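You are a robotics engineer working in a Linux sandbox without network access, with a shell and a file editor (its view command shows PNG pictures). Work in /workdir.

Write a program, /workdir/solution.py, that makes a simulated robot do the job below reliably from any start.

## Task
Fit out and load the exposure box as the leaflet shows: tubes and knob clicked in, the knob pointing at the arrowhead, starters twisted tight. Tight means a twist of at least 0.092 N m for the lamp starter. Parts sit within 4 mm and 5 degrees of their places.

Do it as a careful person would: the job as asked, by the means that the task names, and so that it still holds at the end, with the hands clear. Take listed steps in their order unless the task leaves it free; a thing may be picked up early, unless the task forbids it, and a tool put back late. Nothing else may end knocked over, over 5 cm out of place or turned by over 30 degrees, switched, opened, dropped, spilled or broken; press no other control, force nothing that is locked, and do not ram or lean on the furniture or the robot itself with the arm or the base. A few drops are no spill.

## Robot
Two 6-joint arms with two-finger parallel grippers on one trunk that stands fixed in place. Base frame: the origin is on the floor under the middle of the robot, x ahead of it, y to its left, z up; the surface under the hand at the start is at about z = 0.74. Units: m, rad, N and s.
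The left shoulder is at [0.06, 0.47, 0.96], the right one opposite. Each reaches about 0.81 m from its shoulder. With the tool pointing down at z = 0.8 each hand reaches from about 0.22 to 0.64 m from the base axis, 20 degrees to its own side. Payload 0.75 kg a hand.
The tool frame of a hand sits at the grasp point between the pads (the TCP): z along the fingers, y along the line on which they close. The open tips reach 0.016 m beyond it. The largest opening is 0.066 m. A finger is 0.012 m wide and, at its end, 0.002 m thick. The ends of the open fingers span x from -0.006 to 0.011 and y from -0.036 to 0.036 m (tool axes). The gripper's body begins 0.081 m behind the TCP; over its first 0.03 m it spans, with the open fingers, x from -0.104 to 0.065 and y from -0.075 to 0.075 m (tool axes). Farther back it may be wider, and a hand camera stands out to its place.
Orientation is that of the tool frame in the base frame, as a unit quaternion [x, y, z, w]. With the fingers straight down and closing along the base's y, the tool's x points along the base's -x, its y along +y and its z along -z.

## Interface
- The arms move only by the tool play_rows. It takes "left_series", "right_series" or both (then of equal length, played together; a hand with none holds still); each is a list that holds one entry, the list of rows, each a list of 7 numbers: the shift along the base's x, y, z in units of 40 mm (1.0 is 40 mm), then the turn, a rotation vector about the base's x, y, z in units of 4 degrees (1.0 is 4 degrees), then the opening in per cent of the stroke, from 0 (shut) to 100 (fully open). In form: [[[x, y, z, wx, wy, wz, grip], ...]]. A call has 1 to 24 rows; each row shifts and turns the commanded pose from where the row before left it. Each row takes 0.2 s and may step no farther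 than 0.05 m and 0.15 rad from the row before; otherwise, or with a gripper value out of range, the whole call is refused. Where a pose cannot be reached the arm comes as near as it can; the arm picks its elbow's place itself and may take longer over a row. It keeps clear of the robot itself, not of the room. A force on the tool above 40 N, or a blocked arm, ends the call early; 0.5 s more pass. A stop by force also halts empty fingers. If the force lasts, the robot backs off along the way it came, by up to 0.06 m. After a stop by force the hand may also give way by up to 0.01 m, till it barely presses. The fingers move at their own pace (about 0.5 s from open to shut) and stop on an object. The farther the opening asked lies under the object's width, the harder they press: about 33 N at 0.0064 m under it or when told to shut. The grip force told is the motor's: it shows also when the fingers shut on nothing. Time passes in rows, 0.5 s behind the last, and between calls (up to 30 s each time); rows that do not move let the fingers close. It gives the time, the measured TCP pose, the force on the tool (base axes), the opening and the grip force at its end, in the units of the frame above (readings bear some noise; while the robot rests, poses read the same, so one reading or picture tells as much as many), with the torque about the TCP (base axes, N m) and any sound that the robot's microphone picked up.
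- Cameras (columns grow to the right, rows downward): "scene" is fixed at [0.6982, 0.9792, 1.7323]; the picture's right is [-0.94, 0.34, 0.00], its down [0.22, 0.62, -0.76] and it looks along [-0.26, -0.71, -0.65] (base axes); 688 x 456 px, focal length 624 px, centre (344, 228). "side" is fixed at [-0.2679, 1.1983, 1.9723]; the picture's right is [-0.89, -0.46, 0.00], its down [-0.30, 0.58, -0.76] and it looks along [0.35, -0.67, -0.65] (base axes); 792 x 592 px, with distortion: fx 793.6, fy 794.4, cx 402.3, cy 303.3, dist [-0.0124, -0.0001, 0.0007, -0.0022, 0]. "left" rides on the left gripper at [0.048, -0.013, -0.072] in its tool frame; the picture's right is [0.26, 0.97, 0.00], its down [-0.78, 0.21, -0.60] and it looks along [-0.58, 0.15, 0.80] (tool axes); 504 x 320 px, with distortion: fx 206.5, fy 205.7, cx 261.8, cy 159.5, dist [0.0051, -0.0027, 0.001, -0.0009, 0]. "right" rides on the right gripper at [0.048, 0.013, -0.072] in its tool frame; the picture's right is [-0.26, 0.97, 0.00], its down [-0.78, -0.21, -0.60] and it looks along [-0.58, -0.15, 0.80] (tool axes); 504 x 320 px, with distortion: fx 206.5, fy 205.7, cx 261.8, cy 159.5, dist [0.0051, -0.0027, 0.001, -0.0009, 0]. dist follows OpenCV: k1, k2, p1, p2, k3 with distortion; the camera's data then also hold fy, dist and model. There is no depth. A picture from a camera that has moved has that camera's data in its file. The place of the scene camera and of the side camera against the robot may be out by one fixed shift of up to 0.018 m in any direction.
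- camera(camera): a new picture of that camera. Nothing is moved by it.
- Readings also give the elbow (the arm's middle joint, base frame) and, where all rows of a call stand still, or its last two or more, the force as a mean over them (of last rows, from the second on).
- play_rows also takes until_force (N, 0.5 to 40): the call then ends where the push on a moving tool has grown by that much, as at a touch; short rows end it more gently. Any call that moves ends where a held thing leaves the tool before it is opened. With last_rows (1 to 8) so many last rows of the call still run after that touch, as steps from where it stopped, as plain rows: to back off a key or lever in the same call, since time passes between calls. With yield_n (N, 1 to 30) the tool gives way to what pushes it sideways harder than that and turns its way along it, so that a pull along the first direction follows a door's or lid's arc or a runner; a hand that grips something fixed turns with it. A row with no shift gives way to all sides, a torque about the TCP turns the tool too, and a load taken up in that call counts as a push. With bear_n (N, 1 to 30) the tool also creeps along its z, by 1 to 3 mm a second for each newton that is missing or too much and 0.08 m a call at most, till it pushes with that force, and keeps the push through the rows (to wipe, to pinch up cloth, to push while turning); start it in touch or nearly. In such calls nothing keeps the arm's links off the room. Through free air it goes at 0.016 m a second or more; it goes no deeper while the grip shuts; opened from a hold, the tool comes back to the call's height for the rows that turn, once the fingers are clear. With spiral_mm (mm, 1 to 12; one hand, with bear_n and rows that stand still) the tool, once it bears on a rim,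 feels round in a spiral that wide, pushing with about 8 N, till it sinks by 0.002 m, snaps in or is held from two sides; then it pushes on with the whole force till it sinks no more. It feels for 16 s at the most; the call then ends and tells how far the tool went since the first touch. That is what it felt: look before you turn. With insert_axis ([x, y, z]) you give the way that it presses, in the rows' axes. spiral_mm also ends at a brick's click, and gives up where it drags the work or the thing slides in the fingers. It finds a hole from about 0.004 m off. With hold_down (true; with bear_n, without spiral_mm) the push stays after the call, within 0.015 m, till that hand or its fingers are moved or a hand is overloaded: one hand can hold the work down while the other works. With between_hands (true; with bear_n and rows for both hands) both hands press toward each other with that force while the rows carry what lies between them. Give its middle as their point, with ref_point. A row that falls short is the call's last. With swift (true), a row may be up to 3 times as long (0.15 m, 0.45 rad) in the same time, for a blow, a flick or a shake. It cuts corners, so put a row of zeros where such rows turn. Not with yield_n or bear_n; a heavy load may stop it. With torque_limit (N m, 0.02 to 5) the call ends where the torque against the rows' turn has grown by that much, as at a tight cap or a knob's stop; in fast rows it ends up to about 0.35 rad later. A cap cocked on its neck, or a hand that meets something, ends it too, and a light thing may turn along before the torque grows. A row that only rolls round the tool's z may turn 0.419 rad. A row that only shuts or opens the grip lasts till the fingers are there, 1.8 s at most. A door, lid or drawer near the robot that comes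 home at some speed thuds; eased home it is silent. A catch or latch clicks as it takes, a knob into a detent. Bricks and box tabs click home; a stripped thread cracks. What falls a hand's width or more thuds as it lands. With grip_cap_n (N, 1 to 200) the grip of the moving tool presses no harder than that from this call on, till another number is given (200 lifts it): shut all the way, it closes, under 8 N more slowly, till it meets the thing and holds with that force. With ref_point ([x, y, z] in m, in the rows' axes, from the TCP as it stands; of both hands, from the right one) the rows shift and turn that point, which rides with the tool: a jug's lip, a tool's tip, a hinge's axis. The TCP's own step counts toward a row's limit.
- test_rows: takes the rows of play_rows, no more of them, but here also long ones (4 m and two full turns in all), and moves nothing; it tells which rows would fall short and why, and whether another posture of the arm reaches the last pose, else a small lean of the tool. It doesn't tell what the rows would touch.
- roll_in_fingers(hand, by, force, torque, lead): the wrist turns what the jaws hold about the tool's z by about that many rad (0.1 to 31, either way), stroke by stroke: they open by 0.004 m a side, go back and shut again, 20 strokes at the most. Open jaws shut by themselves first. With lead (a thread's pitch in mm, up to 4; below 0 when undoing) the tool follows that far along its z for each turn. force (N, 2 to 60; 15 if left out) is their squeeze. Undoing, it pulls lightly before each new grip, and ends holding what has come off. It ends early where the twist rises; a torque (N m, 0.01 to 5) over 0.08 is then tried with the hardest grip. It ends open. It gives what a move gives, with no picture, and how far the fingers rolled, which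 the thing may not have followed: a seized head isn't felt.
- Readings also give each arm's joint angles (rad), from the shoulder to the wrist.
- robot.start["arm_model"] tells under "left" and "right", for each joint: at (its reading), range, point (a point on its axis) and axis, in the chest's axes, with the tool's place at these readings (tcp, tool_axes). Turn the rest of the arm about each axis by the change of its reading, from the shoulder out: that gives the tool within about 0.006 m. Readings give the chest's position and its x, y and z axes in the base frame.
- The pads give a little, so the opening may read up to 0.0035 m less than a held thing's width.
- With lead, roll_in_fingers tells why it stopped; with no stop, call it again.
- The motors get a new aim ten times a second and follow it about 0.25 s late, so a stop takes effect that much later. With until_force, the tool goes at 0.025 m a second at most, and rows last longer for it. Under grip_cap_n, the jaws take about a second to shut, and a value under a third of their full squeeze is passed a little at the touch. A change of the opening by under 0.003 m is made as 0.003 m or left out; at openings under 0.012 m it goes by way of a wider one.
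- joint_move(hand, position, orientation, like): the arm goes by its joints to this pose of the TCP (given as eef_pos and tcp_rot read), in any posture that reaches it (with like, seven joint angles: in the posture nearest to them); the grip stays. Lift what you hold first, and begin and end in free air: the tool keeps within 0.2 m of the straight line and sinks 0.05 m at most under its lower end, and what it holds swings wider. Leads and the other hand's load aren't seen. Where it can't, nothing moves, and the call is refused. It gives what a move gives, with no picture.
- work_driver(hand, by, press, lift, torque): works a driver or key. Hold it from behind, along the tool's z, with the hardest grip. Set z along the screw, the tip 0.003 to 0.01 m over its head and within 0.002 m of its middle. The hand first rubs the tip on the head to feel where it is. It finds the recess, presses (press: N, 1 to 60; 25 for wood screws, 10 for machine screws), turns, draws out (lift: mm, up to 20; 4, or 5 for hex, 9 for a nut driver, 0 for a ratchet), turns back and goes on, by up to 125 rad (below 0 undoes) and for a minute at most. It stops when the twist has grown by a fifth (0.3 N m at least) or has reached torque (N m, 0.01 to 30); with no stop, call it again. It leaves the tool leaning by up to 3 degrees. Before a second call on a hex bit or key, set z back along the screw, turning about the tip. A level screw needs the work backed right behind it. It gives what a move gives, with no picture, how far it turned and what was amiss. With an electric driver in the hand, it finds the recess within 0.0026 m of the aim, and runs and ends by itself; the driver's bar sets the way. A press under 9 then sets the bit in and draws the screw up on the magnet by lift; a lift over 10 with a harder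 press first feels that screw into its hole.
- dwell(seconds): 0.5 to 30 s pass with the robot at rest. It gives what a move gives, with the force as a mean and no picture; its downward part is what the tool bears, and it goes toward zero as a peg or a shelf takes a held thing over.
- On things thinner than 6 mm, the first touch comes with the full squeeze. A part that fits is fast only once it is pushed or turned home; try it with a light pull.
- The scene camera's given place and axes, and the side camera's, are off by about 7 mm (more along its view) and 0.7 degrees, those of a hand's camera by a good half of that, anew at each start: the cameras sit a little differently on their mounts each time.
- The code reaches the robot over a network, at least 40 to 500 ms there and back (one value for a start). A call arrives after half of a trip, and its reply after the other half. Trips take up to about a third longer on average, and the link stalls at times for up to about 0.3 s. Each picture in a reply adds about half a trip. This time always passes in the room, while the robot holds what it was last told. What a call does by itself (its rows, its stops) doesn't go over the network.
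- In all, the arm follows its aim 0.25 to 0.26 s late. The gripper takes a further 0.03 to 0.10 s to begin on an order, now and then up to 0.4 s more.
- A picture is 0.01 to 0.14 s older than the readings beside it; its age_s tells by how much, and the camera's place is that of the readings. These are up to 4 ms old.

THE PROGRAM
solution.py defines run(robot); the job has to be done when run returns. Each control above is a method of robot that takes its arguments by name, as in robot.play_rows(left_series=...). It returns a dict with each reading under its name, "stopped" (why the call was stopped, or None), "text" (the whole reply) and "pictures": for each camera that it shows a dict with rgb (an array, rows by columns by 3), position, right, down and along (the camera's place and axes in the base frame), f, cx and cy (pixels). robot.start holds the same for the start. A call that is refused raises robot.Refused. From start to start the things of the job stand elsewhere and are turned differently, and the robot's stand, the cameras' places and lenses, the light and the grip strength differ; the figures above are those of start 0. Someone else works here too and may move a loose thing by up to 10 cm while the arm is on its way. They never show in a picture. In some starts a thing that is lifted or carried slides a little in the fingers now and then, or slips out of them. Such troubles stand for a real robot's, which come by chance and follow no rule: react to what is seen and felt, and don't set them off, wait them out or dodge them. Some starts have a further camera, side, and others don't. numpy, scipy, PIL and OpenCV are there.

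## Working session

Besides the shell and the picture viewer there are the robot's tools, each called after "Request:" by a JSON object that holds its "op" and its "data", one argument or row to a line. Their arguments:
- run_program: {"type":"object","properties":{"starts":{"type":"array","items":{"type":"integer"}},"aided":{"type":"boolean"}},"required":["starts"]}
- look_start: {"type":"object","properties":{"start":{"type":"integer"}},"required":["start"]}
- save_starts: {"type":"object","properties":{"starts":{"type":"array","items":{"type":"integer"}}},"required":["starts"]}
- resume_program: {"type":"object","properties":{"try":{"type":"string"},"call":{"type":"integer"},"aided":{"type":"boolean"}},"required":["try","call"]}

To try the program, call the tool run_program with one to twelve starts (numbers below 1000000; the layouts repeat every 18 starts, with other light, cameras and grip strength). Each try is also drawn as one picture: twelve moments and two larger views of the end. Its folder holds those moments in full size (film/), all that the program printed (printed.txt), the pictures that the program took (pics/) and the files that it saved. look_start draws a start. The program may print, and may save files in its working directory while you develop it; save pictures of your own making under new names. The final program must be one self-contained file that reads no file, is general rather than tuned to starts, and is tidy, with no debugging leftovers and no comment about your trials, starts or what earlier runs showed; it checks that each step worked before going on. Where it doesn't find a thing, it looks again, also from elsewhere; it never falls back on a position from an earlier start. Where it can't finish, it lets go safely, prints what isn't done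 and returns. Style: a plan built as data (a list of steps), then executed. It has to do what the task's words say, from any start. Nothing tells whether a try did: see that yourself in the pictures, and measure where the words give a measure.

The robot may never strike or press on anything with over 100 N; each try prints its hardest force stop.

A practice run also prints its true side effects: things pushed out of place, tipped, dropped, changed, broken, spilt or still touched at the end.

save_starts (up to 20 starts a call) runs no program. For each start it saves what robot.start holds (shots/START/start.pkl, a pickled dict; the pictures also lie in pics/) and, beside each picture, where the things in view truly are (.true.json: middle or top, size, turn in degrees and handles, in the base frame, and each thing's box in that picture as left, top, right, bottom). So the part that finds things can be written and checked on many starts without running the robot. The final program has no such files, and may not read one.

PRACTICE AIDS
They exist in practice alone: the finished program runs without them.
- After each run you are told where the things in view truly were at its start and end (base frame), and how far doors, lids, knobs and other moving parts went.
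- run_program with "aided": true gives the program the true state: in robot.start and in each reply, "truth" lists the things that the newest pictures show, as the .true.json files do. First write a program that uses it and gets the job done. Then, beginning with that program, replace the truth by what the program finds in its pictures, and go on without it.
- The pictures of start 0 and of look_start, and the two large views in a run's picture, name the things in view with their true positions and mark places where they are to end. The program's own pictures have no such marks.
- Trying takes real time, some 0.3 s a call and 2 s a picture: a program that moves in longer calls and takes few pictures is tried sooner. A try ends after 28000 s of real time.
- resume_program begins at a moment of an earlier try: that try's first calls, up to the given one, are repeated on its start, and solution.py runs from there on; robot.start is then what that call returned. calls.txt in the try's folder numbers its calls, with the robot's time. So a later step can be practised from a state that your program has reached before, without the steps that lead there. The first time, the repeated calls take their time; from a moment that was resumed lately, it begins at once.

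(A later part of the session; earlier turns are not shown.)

```bash
cd /workdir && cat src/10_geometry* src/20_shapes*
```

```text
"""Fits out and loads the exposure box.

Lengths are in mm and angles in rad. Poses are 4x4 matrices in the room frame, which has the axes of the
robot's base and its origin at the height of the table top.
"""
import re
from dataclasses import dataclass
from functools import lru_cache
from itertools import product

import cv2
import numpy as np
from scipy.optimize import least_squares, linprog
from scipy.spatial.transform import Rotation

# ---------------------------------------------------------------------------------------------------------------
# Geometry and kinematics
# ---------------------------------------------------------------------------------------------------------------

DEG = np.pi / 180
X, Y, Z = range(3)
UP = np.array([0.0, 0.0, 1.0])
TABLE_HEIGHT = 740.0

UPPER_ARM, FOREARM, WRIST_TO_TCP, ELBOW_SET = 305.94, 300.0, 199.7, np.arctan2(60, 300)
JOINT_LOW = np.array([-2.9, -1.7, 0.40, -2.9, 0.2, -2.95])
JOINT_HIGH = np.array([2.9, 1.2, 2.95, 2.9, 2.1, 2.95])


def shift(x=0.0, y=0.0, z=0.0):
    """Translation; like turn, it gives a stack of poses for array arguments."""
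    offset = np.stack(np.broadcast_arrays(x, y, z), -1)
    pose = np.tile(np.eye(4), offset.shape[:-1] + (1, 1))
    pose[..., :3, 3] = offset
    return pose


def turn(axis, angle):
    angle = np.asarray(angle, float)
    i, j = (axis + 1) % 3, (axis + 2) % 3
    pose = np.tile(np.eye(4), angle.shape + (1, 1))
    pose[..., i, i] = pose[..., j, j] = np.cos(angle)
    pose[..., j, i], pose[..., i, j] = np.sin(angle), -np.sin(angle)
    return pose


def lifted(pose, height):
    return shift(z=height) @ pose


def inverse(pose):
    return np.linalg.inv(pose)


def place(pose):
    return pose[..., :3, 3]


def transform(pose, points):
    return np.asarray(points, float) @ np.swapaxes(pose[..., :3, :3], -1, -2) + place(pose)[..., None, :]


def from_vector(vector):
    """Pose from a shift and a rotation vector."""
    pose = shift(*vector[:3])
    pose[:3, :3] = Rotation.from_rotvec(vector[3:]).as_matrix()
    return pose


def to_vector(pose):
    return np.concatenate([place(pose), Rotation.from_matrix(pose[..., :3, :3]).as_rotvec()], -1)


def difference(goal, pose):
    """Shift and rotation vector, in the room's axes, that take pose to goal."""
    vector = to_vector(goal @ inverse(pose))
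    vector[..., :3] = place(goal) - place(pose)
    return vector


def displaced(pose, vector):
    """The reverse of difference."""
    return shift(*place(pose)) @ from_vector(vector) @ shift(*-place(pose)) @ pose


def norm(vector):
    return np.linalg.norm(vector, axis=-1)


def unit(vector):
    return vector / np.maximum(norm(vector), 1e-9)[..., None]


def angle_between(a, b):
    return np.arccos(np.clip((unit(a) * unit(b)).sum(-1), -1, 1))


def circle(count):
    return np.arange(count) * 2 * np.pi / count


def combine(first, second):
    """Every product of a pose of the first stack with one of the second."""
    return (first.reshape(-1, 1, 4, 4) @ second.reshape(1, -1, 4, 4)).reshape(-1, 4, 4)


def forward(joints):
    """Pose of the tool in the shoulder's frame."""
    q = np.moveaxis(joints, -1, 0)
    return (turn(Z, q[0]) @ turn(Y, q[1] + ELBOW_SET) @ shift(z=UPPER_ARM) @ turn(Y, q[2] - ELBOW_SET)
            @ shift(z=FOREARM) @ turn(Z, q[3]) @ turn(Y, q[4]) @ turn(Z, q[5]) @ shift(z=WRIST_TO_TCP))


def backward(pose):
    """Joints for a tool pose in the shoulder's frame; beyond reach they come out with the elbow straight."""
    wrist = place(pose) - WRIST_TO_TCP * pose[..., :3, Z]
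    span = np.minimum(norm(wrist), UPPER_ARM + FOREARM)
    yaw = np.arctan2(wrist[..., Y], wrist[..., X])
    pitch = np.arctan2(norm(wrist[..., :2]), wrist[..., Z])
    skew = UPPER_ARM ** 2 - FOREARM ** 2
    upper = pitch - np.arccos(np.clip((span ** 2 + skew) / (2 * UPPER_ARM * span), -1, 1)) - ELBOW_SET
    fore = pitch + np.arccos(np.clip((span ** 2 - skew) / (2 * FOREARM * span), -1, 1))
    rest = turn(Y, -fore) @ turn(Z, -yaw) @ pose
    return np.stack([yaw, upper, fore - upper, np.arctan2(rest[..., Y, Z], rest[..., X, Z]),
                     np.arccos(np.clip(rest[..., Z, Z], -1, 1)), np.arctan2(rest[..., Z, Y], -rest[..., Z, X])], -1)


def joint_margin(joints):
    return np.minimum(joints - JOINT_LOW, JOINT_HIGH - joints).min(-1)


def jacobian(joints):
    return difference(forward(joints + 1e-6 * np.eye(6)), forward(joints)).T / 1e-6


DOWN, LYING = turn(Y, np.pi), turn(Y, np.pi / 2)
NO_TURN, HALF_TURNS = turn(Z, circle(1)), turn(Z, circle(2))
# ---------------------------------------------------------------------------------------------------------------
# Models of the things
# ---------------------------------------------------------------------------------------------------------------


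class Shape:
    """Coloured blocks (xs, ys, zs, colour) and rods along z (x, y, radius, zs, colour)."""

    def __init__(self, blocks=(), rods=(), step=3.0):
        spans = np.sort(np.array([block[:3] for block in blocks], float).reshape(-1, 3, 2))
        self.low, self.high = spans[..., 0], spans[..., 1]
        self.rods = np.array([(x, y, r, *zs) for x, y, r, zs, _ in rods], float).reshape(-1, 5)
        self.colours = np.array([solid[-1] for solid in (*blocks, *rods)] + ['none'])
        self.step = step
        points, tangents = [], []
        for span, axis, i, j in product(spans, range(3), (0, 1), (0, 1)):
            run = self.spread(*span[axis])
            edge = np.tile(np.roll([0, span[(axis + 1) % 3, i], span[(axis + 2) % 3, j]], axis), (len(run), 1))
            edge[:, axis] = run
            points.append(edge)
            tangents.append(np.tile(np.eye(3)[axis], (len(run), 1)))
        for x, y, radius, bottom, top in self.rods:
            angles = circle(int(9 * radius / step) + 4)
            for z in (bottom, top) if top - bottom > 1 else (top,):
                points.append(np.c_[x + radius * np.cos(angles), y + radius * np.sin(angles), z + 0 * angles])
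                tangents.append(np.c_[-np.sin(angles), np.cos(angles), 0 * angles])
        self.points, self.tangents = np.vstack(points), np.vstack(tangents)
        self.corners = np.array(list(product(*zip(self.points.min(0), self.points.max(0)))))
        self.middle = self.corners.mean(0)
        self.radius = norm(self.points - self.middle).max()

    def spread(self, low, high):
        count = int((high - low) / self.step + 0.5)
        return low + (np.arange(count) + 0.5) * (high - low) / max(count, 1)

    def edges(self, eye):
        """Points and tangents along all edges, with the rods' outlines as seen from the eye."""
        points, tangents = [self.points], [self.tangents]
        for (x, y, radius, bottom, top), side in product(self.rods, (-1, 1)):
            away = eye[:2] - (x, y)
            angle = np.arctan2(away[Y], away[X]) + side * np.arccos(radius / max(radius, norm(away)))
            run = np.outer(self.spread(bottom, top), UP)
            points.append(run + (x + radius * np.cos(angle), y + radius * np.sin(angle), 0))
            tangents.append(0 * run + UP)
        return np.vstack(points), np.vstack(tangents)

    def cast(self, eye, rays):
        """Depth, colour and face of the first surface on each ray."""
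        rays = np.where(np.abs(rays) < 1e-9, 1e-9, rays)
        a, b = (self.low - eye) / rays[:, None], (self.high - eye) / rays[:, None]
        entries = np.minimum(a, b)
        enter, leave, faces = [entries.max(2)], [np.maximum(a, b).min(2)], [entries.argmax(2)]
        away, square = eye[:2] - self.rods[:, :2], (rays[:, :2] ** 2).sum(1)[:, None]
        closest = -(rays[:, :2] @ away.T) / square
        chord = np.sqrt(np.maximum(closest ** 2 - ((away ** 2).sum(1) - self.rods[:, 2] ** 2) / square, 0))
        a, b = (self.rods[:, 3] - eye[Z]) / rays[:, 2:], (self.rods[:, 4] - eye[Z]) / rays[:, 2:]
        enter = np.hstack(enter + [np.maximum(closest - chord, np.minimum(a, b))])
        leave = np.hstack(leave + [np.minimum(closest + chord, np.maximum(a, b))])
        faces = np.hstack(faces + [np.where(np.minimum(a, b) > closest - chord, Z, 3)])
        depths = np.where((enter < leave) & (enter > 0), enter, 1e6)
        rows, first = np.arange(len(rays)), depths.argmin(1)
        missed = depths[rows, first] == 1e6
        return depths[rows, first], self.colours[np.where(missed, -1, first)], np.where(missed, -1, faces[rows, first])

    def distance(self, points):
        """Signed distance of the points from the surface."""
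        points = points[:, None]
        blocks = np.maximum(self.low - points, points - self.high)
        rods = np.stack([norm(points[..., :2] - self.rods[:, :2]) - self.rods[:, 2],
                         np.maximum(self.rods[:, 3] - points[..., Z], points[..., Z] - self.rods[:, 4])], -1)
        return np.hstack([norm(np.maximum(out, 0)) + np.minimum(out.max(2), 0) for out in (blocks, rods)]).min(1)


def mirrored(xs, ys, zs, colour, axis, about=0.0):
    spans = [xs, ys, zs]
    spans[axis] = [2 * about - value for value in spans[axis]]
    return [(xs, ys, zs, colour), (*spans, colour)]


def frame_bars(half_x, half_y, bar, zs, colour):
    return (mirrored((half_x - bar, half_x), (-half_y, half_y), zs, colour, X)
            + mirrored((bar - half_x, half_x - bar), (half_y - bar, half_y), zs, colour, Y))


WELL_Y, FLOOR_Z, PANEL_Z, LEDGE_Z, RIM_Z = 49.0, 8.8, 34.5, 46.0, 51.4
CLIP_XS, SOCKET_XS, SOCKET_Y, SHAFT = (-42.0, 0.0, 42.0), (-35.0, 10.0, 55.0), -93.0, (-58.0, -134.0)
PANE_Z, PIN_Y = 5.0, 42.0
SUN, SUN_RADIUS = (12.0, 0.0, PANE_Z), 11.0
PAD_HANDLE = ((-24.5, 24.5), (-7, 7), (21, 50), 'brown')
PAD_PINS = [(0, y, 3.5, (21, 50), 'steel') for y in (-PIN_Y, PIN_Y)]


def box_shape():
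    """The origin is under the middle of the box; the panel is at its -y end and the arrowhead points along x."""
    half = [((-68, 68), (143, 159), (0, LEDGE_Z), 'teal'), ((-84, 84), (154, 159), (LEDGE_Z, RIM_Z), 'teal')]
    half += mirrored((79, 84), (89, 154), (LEDGE_Z, RIM_Z), 'teal', X)
    for x in CLIP_XS:
        half += [((x - 11.3, x + 11.3), (117.8, 126.4), (FLOOR_Z, 30.7), 'white'),
                 ((x - 9, x + 9), (107, 117), (FLOOR_Z, 13), 'white')]
        half += mirrored((x + 8.5, x + 10.3), (107, 117), (FLOOR_Z, 22.4), 'white', X, x)
    blocks = [((-84, 84), (-159, -61), (0, PANEL_Z), 'teal'), ((-68, 68), (-45, 143), (0, FLOOR_Z), 'steel')]
    blocks += mirrored((68, 84), (-61, 159), (0, LEDGE_Z), 'teal', X)
    blocks += [block for solid in half for block in mirrored(*solid, Y, WELL_Y)]
    rods = [(*SHAFT, 3, (PANEL_Z, PANEL_Z + 10), 'steel')]
    for x in SOCKET_XS:
        rods += [(x, SOCKET_Y, 14.5, (PANEL_Z, PANEL_Z + 0.5), 'white'),
                 (x, SOCKET_Y, 10.8, (PANEL_Z, PANEL_Z + 0.51), 'teal')]
    return Shape(blocks, rods, step=4.0)


SHAPES = {
    'box': box_shape(),
    'leaflet': Shape([((-1, 0), (-210, 210), (0, 328), 'paper')], step=12.0),
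    'stand': Shape([((-300, 170), (-750, 750), (0, 78), 'dark')],
                   [(60, y, 75, (80, 260), 'dark') for y in (-470, 470)], step=50.0),
    'tube': Shape(rods=[(0, 0, 7.9, (-68, -58), 'steel'), (0, 0, 7.9, (-58, 58), 'lilac'),
                        (0, 0, 7.9, (58, 68), 'steel')], step=2.0),
    'starter': Shape(rods=[(0, 0, 10.5, (-17.5, 6), 'plastic'), (0, 0, 10.5, (6, 12), 'green'),
                           (0, 0, 10.5, (12, 17.5), 'plastic')], step=1.5),
    'knob': Shape([((0.5, 14), (-1.6, 1.6), (16, 16.8), 'plastic')],
                  [(0, 0, 15, (0, 15), 'black'), (0, 0, 14, (15, 16), 'black')], step=1.5),
    'glass': Shape(frame_bars(78, 104, 10, (0, 17.9), 'mirror') + frame_bars(78, 104, 10, (17.9, 18), 'metal')
                   + [((-68, 68), (-94, 94), (0, PANE_Z), 'pane')],
                   [(*SUN[:2], SUN_RADIUS, (PANE_Z, PANE_Z + 0.1), 'dark')]),
    'screen': Shape(frame_bars(63.5, 89.5, 18, (0, 28), 'wood') + [((-45.5, 45.5), (-71.5, 71.5), (0, 3), 'pink')]),
    'pad': Shape([((-43, 43), (-69, 69), (0, 11), 'dark'), ((-43, 43), (-69, 69), (11, 21), 'ply'), PAD_HANDLE],
                 PAD_PINS),
    'weight': Shape(rods=[(0, 0, 22, (0, 20), 'red'), (0, 0, 4.5, (-0.01, 0), 'hole'),
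                          (0, 0, 4.5, (20, 20.01), 'hole')], step=2.0),
}
# What is fitted of a held thing whose other edges are easily mistaken for mirror images or for what lies behind it.
LANDMARKS = {
    'glass': Shape(mirrored((68, 78), (-104, 104), (17.9, 18), 'metal', X),
                   [(*SUN[:2], SUN_RADIUS, (PANE_Z, PANE_Z + 0.1), 'black')], step=1.5),
    'pad': Shape([((-43, 43), (-69, 69), (20.9, 21), 'ply'), PAD_HANDLE], PAD_PINS, step=1.5),
}


def glass_print():
    """Points on the pane, and how dark its print is around each: a sun with rays, two waves and a word."""
    x, y = np.meshgrid(np.arange(-40, 40, 0.4), np.arange(-36, 36, 0.4))
    radius, angle = np.hypot(x - SUN[X], y), np.arctan2(y, x - SUN[X]) / DEG
    rays = (np.abs(radius - 19.2) < 3.8) & (np.abs(angle) < 110) & (np.abs(angle % 25 - 12.5) > 8.9)
    waves = (np.abs(np.abs(x + 7.7 - 1.6 * np.cos((y - 6) / 3.07)) - 3.4) < 1.1) & (np.abs(y) < 30.5)
    word = (np.abs(x + 25) < 8) & (np.abs(y) < 23.5)
    ink = cv2.GaussianBlur((rays | waves | (radius < SUN_RADIUS)) + 0.6 * word, (0, 0), 3)
    return place(shift(x, y, PANE_Z))[::5, ::5].reshape(-1, 3), ink[::5, ::5].ravel()


PRINT_POINTS, PRINT_INK = glass_print()


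@dataclass(eq=False)
class Thing:
    kind: str
    pose: np.ndarray
    fitted: bool = False
    doubt: float = np.inf
    fallen: bool = False

    @property
    def shape(self):
        return SHAPES[self.kind]

    @property
    def middle(self):
        return transform(self.pose, [self.shape.middle])[0]

    def heights(self, spots, side=1, far=5e4):
        """The height of its top (side 1) or underside (side -1) at these spots; beside it, far the other way."""
        eye = np.r_[spots[:, :2].mean(0), side * far]
        rays = (spots * (1, 1, 0) - eye) / far @ self.pose[:3, :3]
        return side * (far - self.shape.cast(transform(inverse(self.pose), [eye])[0], rays)[0])


# Outline of the +y finger in the tool frame, with y counted from its pad.
FINGER_TIP = np.array([[8.3, 0.4, 17.2], [-1.5, 0.0, 15.4]])
FINGER_WAIST = np.array([[15.6, 17.6, -20.0], [-14.3, 3.5, -20.0]])
FINGER_ROOT = np.array([[20.0, 27.0, -45.0], [20.0, 6.0, -50.0], [-26.0, 6.5, -55.0], [-26.0, 27.0, -55.0]])
KNUCKLE = np.array([[26 + 7.5 * np.cos(a), y, -55 + 7.5 * np.sin(a)] for a in circle(12) for y in (6, 24)]
                   + [[x, y, -64] for x in (-30, 28) for y in (6, 24)])


def on_finger(points, gap, side):
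    return (points + (0, gap / 2, 0)) * (1, side, 1)


def hand_spheres(gap):
    """Centres and radii of spheres that stand for the hand, in the tool frame."""
    finger = np.array([(x, y, z) for z in (16, 10, 3, -5, -14, -24, -36, -50)
                       for x in np.linspace(0.36 * z - 7.5, 11.7 - 0.2 * z, 3) for y in (0, 9.2 - 0.43 * z)])
    fingers = [(*point, 0) for side in (-1, 1) for point in on_finger(finger, gap, side)]
    body = [(x, y, -96, 20) for x in np.linspace(-89, 50, 7) for y in np.linspace(-60, 60, 6)]
    camera_and_rails = [(x, side * y, z, r) for x, y, z, r in ((55, 13, -78, 27), (0, 62, -72, 15)) for side in (-1, 1)]
    spheres = np.array(fingers + body + camera_and_rails + [(0, 0, -145, 50), (0, 0, -200, 50)], float)
    return spheres[:, :3], spheres[:, 3]
```

```bash
cd /workdir && cat src/70_planning*
```

```text
# ---------------------------------------------------------------------------------------------------------------
# Choosing grasps, and places to set a thing down where one grasp can't take it all the way
# ---------------------------------------------------------------------------------------------------------------

PAD_MIDDLE = 3.0
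TILTS, STEEP_TILTS = (0, -12, 12, -24, 24, -34, 34), (-45, 45, -56, 56)
STEEPEST = 36 * DEG
REGRASP_COST = 1.6


@dataclass(eq=False)
class Grasp:
    """The tool's pose in a thing's frame, and the gap on and around the thing. A makeshift only serves to move it."""
    pose: np.ndarray
    width: float
    opening: float
    cost: float
    makeshift: bool


def grasps(frames, depth, width, opening, cost=0.0, makeshift=False, tilts=TILTS):
    """Grasps down the frames' z that close along their y, with the origin that far beyond the TCP."""
    leans = DOWN @ turn(Y, np.array(tilts) * DEG) @ shift(-PAD_MIDDLE, 0, -depth)
    return [Grasp(pose, width, opening, cost, makeshift) for pose in combine(frames, leans)]


def by_the_bars(x, y, z, width, ways):
    """Grasps on the bars of a frame, best on the middle of a long one."""
    def bar(places, heading, cost, makeshift):
        frames = combine(combine(ways, np.array([shift(*spot, z) for spot in places])), turn(Z, circle(2) + heading))
        return grasps(frames, 10, width, width + 15, cost, makeshift)
    return (bar([(x, 0)], np.pi / 2, 0, False) + bar([(0, y)], 0, 1.5, True)
            + bar([(x, -y / 3), (x, y / 3)], np.pi / 2, 2.5, True))


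ACROSS, BAND = inverse(LYING), shift(z=10)
GRASPS = {
    'tube': (grasps(ACROSS, 11, 16, 28) + grasps(ACROSS, 12.5, 16, 23, 1.0, True)
             + grasps(shift(z=[-27, 27]) @ ACROSS, 12.5, 16, 23, 2.0, True)),
    'starter': (grasps(BAND, 11, 21, 34) + grasps(BAND, 11, 21, 34, 0, True, (*STEEP_TILTS, -135, 135))
                + grasps(shift(z=[-5, 5]) @ ACROSS, 10, 21, 32, 0.1, True) + grasps(ACROSS, 12.5, 21, 27, 1.5, True)
                + grasps(turn(X, np.pi / 2) @ HALF_TURNS, 10, 36, 46, 1.0, True, [0])
                + grasps(turn(X, np.pi) @ BAND, 11, 21, 34, 0, True)),
    'knob': (grasps(shift(z=11) @ HALF_TURNS, 11, 30, 44)
             + grasps(shift(z=11) @ turn(Z, np.delete(circle(24), [0, 12])), 11, 30, 42, 0.15)),
    'glass': by_the_bars(73, 99, 12.5, 10, HALF_TURNS),
    'screen': by_the_bars(54.5, 80.5, 23, 18, NO_TURN),
    'pad': grasps(shift(z=38) @ HALF_TURNS, 5, 14, 32) + grasps(shift(z=38) @ turn(Z, circle(4)[1::2]), 7, 49, 62, 0.7),
    'weight': (grasps(shift(z=11), 9, 44, 60) + grasps(shift(z=14), 11, 44, 53, 1.0, True)
               + grasps(shift(z=10), 6, 44, 56, 0.5, True, (*STEEP_TILTS, -90, 90))
               + grasps(shift(z=10) @ turn(X, np.pi / 2), 14, 20, 32, 1.0, True)),
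}
# The turns that leave a thing looking the same.
TWINS = {'tube': combine(turn(Z, circle(36)), turn(X, circle(2))), 'starter': turn(Z, circle(24)), 'knob': NO_TURN,
         'glass': NO_TURN, 'screen': HALF_TURNS, 'pad': HALF_TURNS,
         'weight': combine(turn(Z, circle(24)), shift(z=10) @ turn(X, circle(2)) @ shift(z=-10))}
# Of the ways in which a thing can rest, every so-manyth is tried for setting it down.
REST_STEPS = {'tube': 4, 'starter': 2, 'knob': 6, 'glass': 10, 'screen': 3, 'pad': 3, 'weight': 1}


def grasp_costs(arm, room, thing, poses, grasp, opening):
    """For each pose of the thing: how awkward the grasp is there, and the best pose of the tool."""
    tools = poses[:, None] @ TWINS[thing.kind] @ grasp.pose
    tilt = angle_between(tools[..., :3, Z], -UP)
    costs = np.where(tilt < 58 * DEG, (tilt / 0.6) ** 2, np.inf)
    joints = arm.solve(lifted(tools[np.isfinite(costs)], 25))
    margin = joint_margin(joints)
    costs[np.isfinite(costs)] += np.where(margin > 0, np.exp(-margin / 0.12), np.inf) + 0.04 * np.abs(joints[:, 5])
    costs += np.exp(arm.overload(tools, thing.kind, place(poses)[:, None]) / 14)
    for miss in room.misses:
        costs += 1.5 * (norm((tools - miss)[..., :3, :] * (25, 25, 25, 1)).max(-1) < 10)
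    if len(poses) > 1:
        np.put_along_axis(costs, costs.argsort(1)[:, 6:], np.inf, 1)
    usable = np.isfinite(costs)
    if usable.any():
        centres, radii = hand_spheres(opening)
        spheres = transform(tools[usable], centres)
        radii = radii + 8 * (radii > 0)
        low, free = (spheres[..., Z] - radii).min(1), room.clearance(spheres, radii, [thing], table=False)
        costs[usable] += np.where((free > 0) & (low > -1.5), 2 * np.exp(-np.abs(free) / 2.5) + np.maximum(0.5 - low, 0),
                                  np.inf)
    return costs.min(1), tools[np.arange(len(poses)), costs.argmin(1)]


def resting_places(arms, room, thing, goal):
    """Poses well within the bare table: some that both arms reach, and some on the way to the goal."""
    inland = 5 * cv2.distanceTransform(room.open_table().astype(np.uint8), cv2.DIST_L2, 3)[::2, ::3]
    spots, brink = GRID[::2, ::3][inland > 0], 2 * np.maximum(45 - inland[inland > 0], 0)
    spans = np.array([norm(spots[:, :2] - place(arm.base)[:2]) for arm in arms])
    detour = norm(spots - thing.middle) + 0.5 * norm(spots - place(goal)) + 3 * np.abs(spans.min(0) - 420)
    outline = thing.shape.points[::len(thing.shape.points) // 60]
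    places, rests = [], LOOKS[thing.kind].rests[::REST_STEPS[thing.kind]]
    if thing.kind in TUMBLES and abs(thing.pose[Z, Z]) < 0.7:
        rests = np.vstack([rests, TUMBLES[thing.kind][-12::3]])
    for ranking, rest in product((spans.max(0), detour), rests):
        poses = shift(*spots[(ranking + brink).argsort()[:700]].T) @ rest
        poses = poses[room.on_open_table(transform(poses, 0.9 * outline)).all(-1)]
        poses = poses[room.clearance(transform(poses, outline), 0, [thing], table=False) > 12] if len(poses) else poses
        for _ in range(10 if thing.kind in ('starter', 'weight') and rest[Z, Z] > 0.9 else 3):
            places += list(poses[:1])
            poses = poses[norm(place(poses) - place(poses[:1])) > 35]
    return np.array(places).reshape(-1, 4, 4)


@dataclass
class Leg:
    """One arm takes the thing at a pose of its tool and leaves it at the end pose."""
    arm: Arm
    grasp: Grasp
    tool: np.ndarray
    end: np.ndarray
    last: bool


def next_leg(arms, room, thing, goal):
    """The first leg of the cheapest way to the goal."""
    holds = list(product(arms, GRASPS[thing.kind]))

    def options(poses, useful, spare=None):
        costs, tools = np.full((len(poses), len(holds)), np.inf), np.zeros((len(poses), len(holds), 4, 4))
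        for index in np.flatnonzero(useful):
            arm, grasp = holds[index]
            costs[:, index], tools[:, index] = grasp_costs(arm, room, thing, poses, grasp,
                                                           grasp.width + spare if spare else grasp.opening)
        return costs, tools

    extra = np.array([grasp.cost for _, grasp in holds])
    take, takes = options(thing.pose[None], extra >= 0)
    leave, leaves = options(goal[None], [not grasp.makeshift for _, grasp in holds], 6)
    onward = np.where(angle_between(leaves[..., :3, Z], -UP) < STEEPEST, leave + extra, np.inf)
    if (take + onward).min() > REGRASP_COST and len(places := resting_places(arms, room, thing, goal)):
        relay, relays = options(places, np.isfinite(take[0]) | (extra < 0.5))
        remaining = (relay + onward).min(1)
        remaining = np.minimum(remaining, (relay + extra + (relay + remaining[:, None]).min(0)).min(1) + REGRASP_COST)
        onward = np.vstack([onward, relay + extra + remaining[:, None] + REGRASP_COST])
        leaves = np.vstack([leaves, relays])
    total = take + onward
    if not np.isfinite(total.min()):
        return None
    where, which = np.unravel_index(total.argmin(), total.shape)
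    arm, grasp = holds[which]
    return Leg(arm, grasp, takes[0, which], leaves[where, which] @ inverse(grasp.pose), where == 0)
```

```bash
cd /workdir && cat src/40_arm* src/60_motion*
```

```text
# ---------------------------------------------------------------------------------------------------------------
# One arm with its hand and camera
# ---------------------------------------------------------------------------------------------------------------

FULL_GAP = 66.0
ENCODER_STEP = 0.00153
STIFFNESS = np.array([155, 280, 320, 40, 125, 15]) * 1000.0
FRICTION = np.array([2, 8.5, 2.5, 1.5, 3.5, 3.3]) / 1000
WEIGHTS = {'hand': 17.0, 'glass': 4.4, 'screen': 1.0, 'pad': 1.2, 'weight': 2.2}
HAND_MIDDLE = np.array([0, 0, -130.0])
MOST_LOAD = 12200.0
NO_PUSH, SAGGING = np.zeros(3), np.array([0, 1, 1, 0, 0, 0])


class Failure(Exception):
    """The job can't go on."""


class Setback(Failure):
    """A step went wrong in a way that another attempt may mend."""


class Arm:
    """Moves the true tool frame, making up for the joints' zero errors and friction."""

    def __init__(self, robot, side):
        self.robot, self.side = robot, side
        self.outward = 1 if side == 'left' else -1
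        self.mirror = np.array([-1, 1, 1, -1, 1, -1]) if side == 'left' else np.ones(6)
        shoulder = np.add(robot.start['chest position'], robot.start['arm_model'][side]['point'][1])
        self.told_base = self.base = shift(*(1000 * shoulder - TABLE_HEIGHT * UP))
        self.zero, self.sightings = np.zeros(6), []
        self.held, self.grasp, self.source, self.clicked, self.fast = None, None, None, False, False
        self.read(robot.start)
        self.aim, self.opening = self.joints, self.gap
        picture = robot.start['pictures'][side]
        camera = shift(*(1000 * np.array(picture['position']) - TABLE_HEIGHT * UP))
        camera[:3, :3] = Rotation.from_matrix(np.c_[picture['right'], picture['down'], picture['along']]).as_matrix()
        self.told_mount = self.mount = inverse(self.pose()) @ camera
        self.mounts, self.casts = [], []

    def read(self, reply):
        self.joints = np.delete(reply[f'{self.side}_joint angles'], 2) * self.mirror
        self.gap = 1000 * reply[f'{self.side}_finger_gap']
        self.force = np.array(reply[f'{self.side}_contact_force'])
        self.torque = np.array(reply[f'{self.side}_wrist_torque'])
        for sound in re.findall('snap|pop', ' '.join(re.findall('^heard.*', reply.get('text', ''), re.MULTILINE))):
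            self.clicked = self.fast = sound == 'snap'
        return reply

    def pose(self, joints=None):
        return self.base @ forward((self.joints if joints is None else joints) + self.zero)

    def solve(self, pose):
        return backward(inverse(self.base) @ pose) - self.zero

    def command(self, aims, **options):
        """Plays rows through the given joint commands."""
        rows, last = [], self.aim
        for aim in aims:
            step = difference(forward(aim), forward(last))
            count = int(max(norm(step[:3]) / 44, norm(step[3:]) / 0.135)) + 1
            poses = forward(np.linspace(last, aim, count + 1))
            steps = difference(poses[1:], poses[:-1]) / np.repeat([40, 4 * DEG], 3)
            rows += [[*step.tolist(), 100 * min(self.opening / FULL_GAP, 1)] for step in steps]
            last = aim
        self.aim = last
        for first in range(0, len(rows), 24):
            reply = self.read(self.robot.play_rows(**{f'{self.side}_series': [rows[first:first + 24]]}, **options))
            if reply['stopped'] or 'out of reach' in reply['text']:
                self.aim = self.joints + bool(reply['stopped']) * self.leads(self.joints, SAGGING, NO_PUSH)
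                break
        return reply

    def leads(self, joints, ways, push):
        """How far the commands must lead joints that move these ways (1, 0, -1) while the tool pushes."""
        slopes = jacobian(joints + self.zero)
        burdens = [(WEIGHTS['hand'], HAND_MIDDLE)]
        if self.held:
            burdens.append((WEIGHTS.get(self.held.kind, 0), place(self.held.pose)))
        sag = sum(weight * (slopes[Z] + np.cross(slopes[3:].T, self.pose(joints)[:3, :3] @ point)[:, Z])
                  for weight, point in burdens) / STIFFNESS
        load = push @ slopes[:3] / STIFFNESS
        ways = np.where(np.abs(load) > FRICTION, np.sign(load), ways)
        return sag + load + ways * (FRICTION + 0.37 * np.abs(sag + load))

    def overload(self, tools, kind, points):
        """By how many mm the tool is too far out for the shoulder to lift a thing that is at these points."""
        hand, load = (norm((spots - place(self.base))[..., :2])
                      for spots in (place(tools @ shift(*HAND_MIDDLE)), points))
        weight = WEIGHTS.get(kind, 0)
        return (WEIGHTS['hand'] * hand + weight * load - MOST_LOAD) / (WEIGHTS['hand'] + weight)

    def drive(self, path, push=NO_PUSH, touching=False, **options):
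        """Leads the joints along a path, a row for each entry. In free air it learns where the command stands."""
        last, ways, aims = self.joints, np.zeros(6), []
        for share, joints in zip(np.arange(1, len(path) + 1) / len(path), path):
            moving = np.abs(joints - last) > 0.65 * ENCODER_STEP
            ways, last = np.where(moving, np.sign(joints - last), ways), np.where(moving, joints, last)
            aims.append(last + self.leads(last, ways, share * push))
        reply = self.command(aims + aims[-1:], **options)
        if not (touching or push.any() or reply['stopped']):
            miss = difference(forward(self.joints), forward(last))
            self.aim = self.aim + (self.joints - last) * 0.7 / max(1, norm(miss[:3]) / 15, norm(miss[3:]) / 0.05)
        return reply

    def glide(self, pose, pace=12.0, **options):
        """Moves the tool in a straight line, by pace mm a row."""
        start = self.pose()
        change = difference(pose, start)
        count = int(max(norm(change[:3]) / pace, norm(change[3:]) / 0.1)) + 1
        poses = np.array([displaced(start, change * share) for share in np.arange(1, count + 1) / count])
        return self.drive(self.solve(poses), **options)

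    def nudge(self, step, point):
        """Shifts a point of the tool's frame by a short step, with the wrist's joints alone."""
        slopes = jacobian(self.joints + self.zero)
        slopes[:3] += np.cross(slopes[3:].T, self.pose()[:3, :3] @ point).T
        weights = np.array([1, 1, 1, 25, 25, 100])
        change = np.linalg.lstsq(weights[:, None] * slopes[:, 3:], weights * step, rcond=0.02)[0]
        self.drive([self.joints + np.r_[0, 0, 0, change]])

    def settle(self, pose, point=np.zeros(3), tolerance=0.8):
        """Brings a point of the tool's frame to its place in the pose, or right above it if it rests on something."""
        for attempt in range(6):
            error = difference(pose @ shift(*point), self.pose() @ shift(*point))
            if attempt and error[Z] < 0:
                pose, error[Z] = shift(z=-error[Z]) @ pose, 0
            if norm(error[:3]) > 3.5 or norm(error[3:]) > 0.03:
                self.glide(pose)
            elif norm(error[[0, 1, 5]] * (1, 1, 70)) > tolerance:
                self.nudge(error * (1, 1, 0, 1, 1, 1), point)
            else:
                break

    def relax(self):
        """Stops pushing."""
        self.glide(self.pose(), touching=True)

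    def grip(self, opening, **options):
        self.opening = opening
        return self.command([self.aim], **options)

    def view(self):
        picture = self.robot.camera(camera=self.side)['pictures'][self.side]
        view = View(picture, self.pose() @ self.mount)
        view.joints = self.joints
        if len(self.mounts) < 14 and self.gap > FULL_GAP - 3:
            self.measure_mount(view)
        to_camera = inverse(self.mount)
        for side, part in product((-1, 1), (np.vstack([FINGER_TIP, FINGER_WAIST, FINGER_ROOT]), KNUCKLE)):
            view.cover(transform(to_camera, on_finger(part, self.gap, side)))
        if len(self.casts) < 18:
            self.casts.append(view.own_cast())
        view.cast = np.median(self.casts, 0)
        return view

    def measure_mount(self, view):
        """Finds how the camera sits on the hand from where the fingers show."""
        view.pose = self.told_mount
        tool, share = fit_fingers(view, self.gap, (np.eye(4), self.told_mount, (6, 6, 12, 0.01, 0.01, 0.01)))
        self.mounts.append((share, difference(inverse(tool) @ self.told_mount, self.told_mount)))
        best = sorted(self.mounts, key=lambda mount: -mount[0])[:len(self.mounts) // 3 + 1]
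        self.mount = displaced(self.told_mount, np.median([error for _, error in best], 0))
        view.pose = self.pose() @ self.mount
# ---------------------------------------------------------------------------------------------------------------
# Moving through free air and looking
# ---------------------------------------------------------------------------------------------------------------

PARKED = np.array([0.0, -0.35, 1.95, 0.0, 1.5, 0.0])
SIGHT_LINE = unit(np.array([0.0, -0.36, 1.0]))


def has_hold(arm):
    return abs(arm.gap - arm.grasp.width + 1.5) < 4


def moving_spheres(arm):
    """The hand and what it holds, in the tool frame."""
    centres, radii = hand_spheres(arm.gap)
    if arm.held:
        points = transform(arm.held.pose, arm.held.shape.points[::max(1, len(arm.held.shape.points) // 120)])
        centres, radii = np.vstack([centres, points]), np.r_[radii, np.zeros(len(points))]
    return centres, radii


def raised(arm, joints, height):
    """The joints with the shoulder lifted until the tool is about that high."""
    tool = place(arm.pose(joints))
    angle = max(0.0, height - tool[Z]) / norm(tool[:2] - place(arm.base)[:2])
    return np.clip(joints + angle * np.array([0, -1, 0, 0, np.cos(joints[3]), 0]), JOINT_LOW - 0.1, JOINT_HIGH + 0.05)


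def rows_through(corners, pace):
    """Joints for each row of a move through the corners that starts and ends gently."""
    fine = np.vstack([np.linspace(a, b, 30) for a, b in zip(corners, corners[1:])])
    poses = forward(fine)
    steps = difference(poses[1:], poses[:-1])
    efforts = norm(steps[:, :3]) / pace, norm(steps[:, 3:]) / 0.125, np.abs(np.diff(fine[:, 2])) / 0.125
    effort = np.r_[0, np.cumsum(np.max(efforts, 0) + 1e-9)]
    speeds = np.ones(int(effort[-1]) + 3)
    speeds[[1, -2]], speeds[[0, -1]] = 0.7, 0.35
    marks = np.cumsum(speeds) / speeds.sum() * effort[-1]
    return np.stack([np.interp(marks, effort, column) for column in fine.T], -1)


def straightened(arm, start, end):
    """Joints between two postures that keep the tool as near the straight line as the arm can."""
    joints = np.linspace(start, end, 7)
    tools = arm.pose(joints)
    bulges = np.linspace(*place(tools[[0, -1]]), len(joints)) - place(tools)
    for share in 1.0, 0.5:
        straight = arm.solve(shift(*share * bulges.T) @ tools)[1:-1]
        if joint_margin(straight).min() > min(joint_margin(joints).min(), 0) and norm(straight - joints[1:-1]).max() < 1:
            return start, *straight, end
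    return start, end


def clear_way(arm, room, joints):
    """The corners of the lowest way to the joints that is clear. A load is not swung out beyond the table."""
    centres, radii = moving_spheres(arm)
    ends = room.clearance(transform(arm.pose(np.array([arm.joints, joints])), centres), radii)
    ways = []
    for height in range(0, 400, 30):
        aloft = raised(arm, arm.joints, height), raised(arm, joints, height)
        corners = [arm.joints, *(straightened(arm, *aloft) if arm.held else aloft), joints]
        poses = arm.pose(rows_through(corners, 10.0))
        gone = norm(place(poses)[:, None] - place(poses[[0, -1]]))
        needed = np.minimum((ends - 4 + gone / 6).min(1), 20)
        ways.append(((room.clearance(transform(poses, centres), radii) - needed).min(), corners))
        if ways[-1][0] >= 0:
            break
    spare, corners = max(ways, key=lambda way: way[0])
    if spare < -15:
        raise Setback('there is no clear way for the arm')
    return corners


def travel(arm, room, joints):
    """Goes to the joints. Friction alone can stop a stretched arm, so after a stop it goes on, slowly, once."""
    for pace in 28.0 if arm.held else 38.0, 12.0:
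        stopped = arm.drive(rows_through(clear_way(arm, room, joints), pace))['stopped']
        if arm.held and (not has_hold(arm) or 'left the tool' in (stopped or '')):
            raise Setback(f'the {arm.held.kind} slipped from the fingers')
        if not stopped:
            return
    raise Setback(f'the arm was stopped on its way ({stopped})')


def is_parked(arm):
    return np.abs(arm.joints - PARKED).max() < 0.1


def make_way(arms, room, worker=None):
    """Parks the arms that have nothing to do."""
    for arm in arms:
        if arm is not worker and not is_parked(arm):
            travel(arm, room, PARKED)


def handiest(arms, room, point):
    """The arm that is best placed to look at a point; the other is parked."""
    arm = min(arms, key=lambda arm: norm(point - place(arm.base)) - 250 * (not is_parked(arm)))
    make_way(arms, room, arm)
    return arm


def look(arm, room, point, distance, heading=None, steepness=1.0, floor=0.0):
    """Takes a picture of a point from above, if asked with the picture's top toward a heading."""
    slants = np.vstack([[np.eye(4)]] + [turn(Z, circle(10)) @ turn(Y, slant * DEG) @ turn(Z, -circle(10))
                                        for slant in (12, 24, 36, 48)])
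    rays = combine(slants, turn(Z, circle(24)) @ DOWN)
    cameras = shift(*point) @ rays @ shift(z=-distance) @ turn(X, np.arcsin(SIGHT_LINE[Y]))
    tools = cameras @ inverse(arm.mount)
    joints = arm.solve(tools)
    cost = steepness * (angle_between(rays[:, :3, Z], -UP) / 0.4) ** 2 + 0.3 * norm(joints - arm.joints)
    if heading is not None:
        cost += 4 * angle_between(-cameras[:, :2, Y], np.array([np.cos(heading), np.sin(heading)]))
    usable = np.flatnonzero((joint_margin(joints) > 0.05) & (place(tools)[:, Z] > floor))
    centres, radii = moving_spheres(arm)
    for index in usable[cost[usable].argsort()]:
        if room.clearance(transform(tools[index], centres), radii) >= 22:
            travel(arm, room, joints[index])
            return arm.view()
    return None
```

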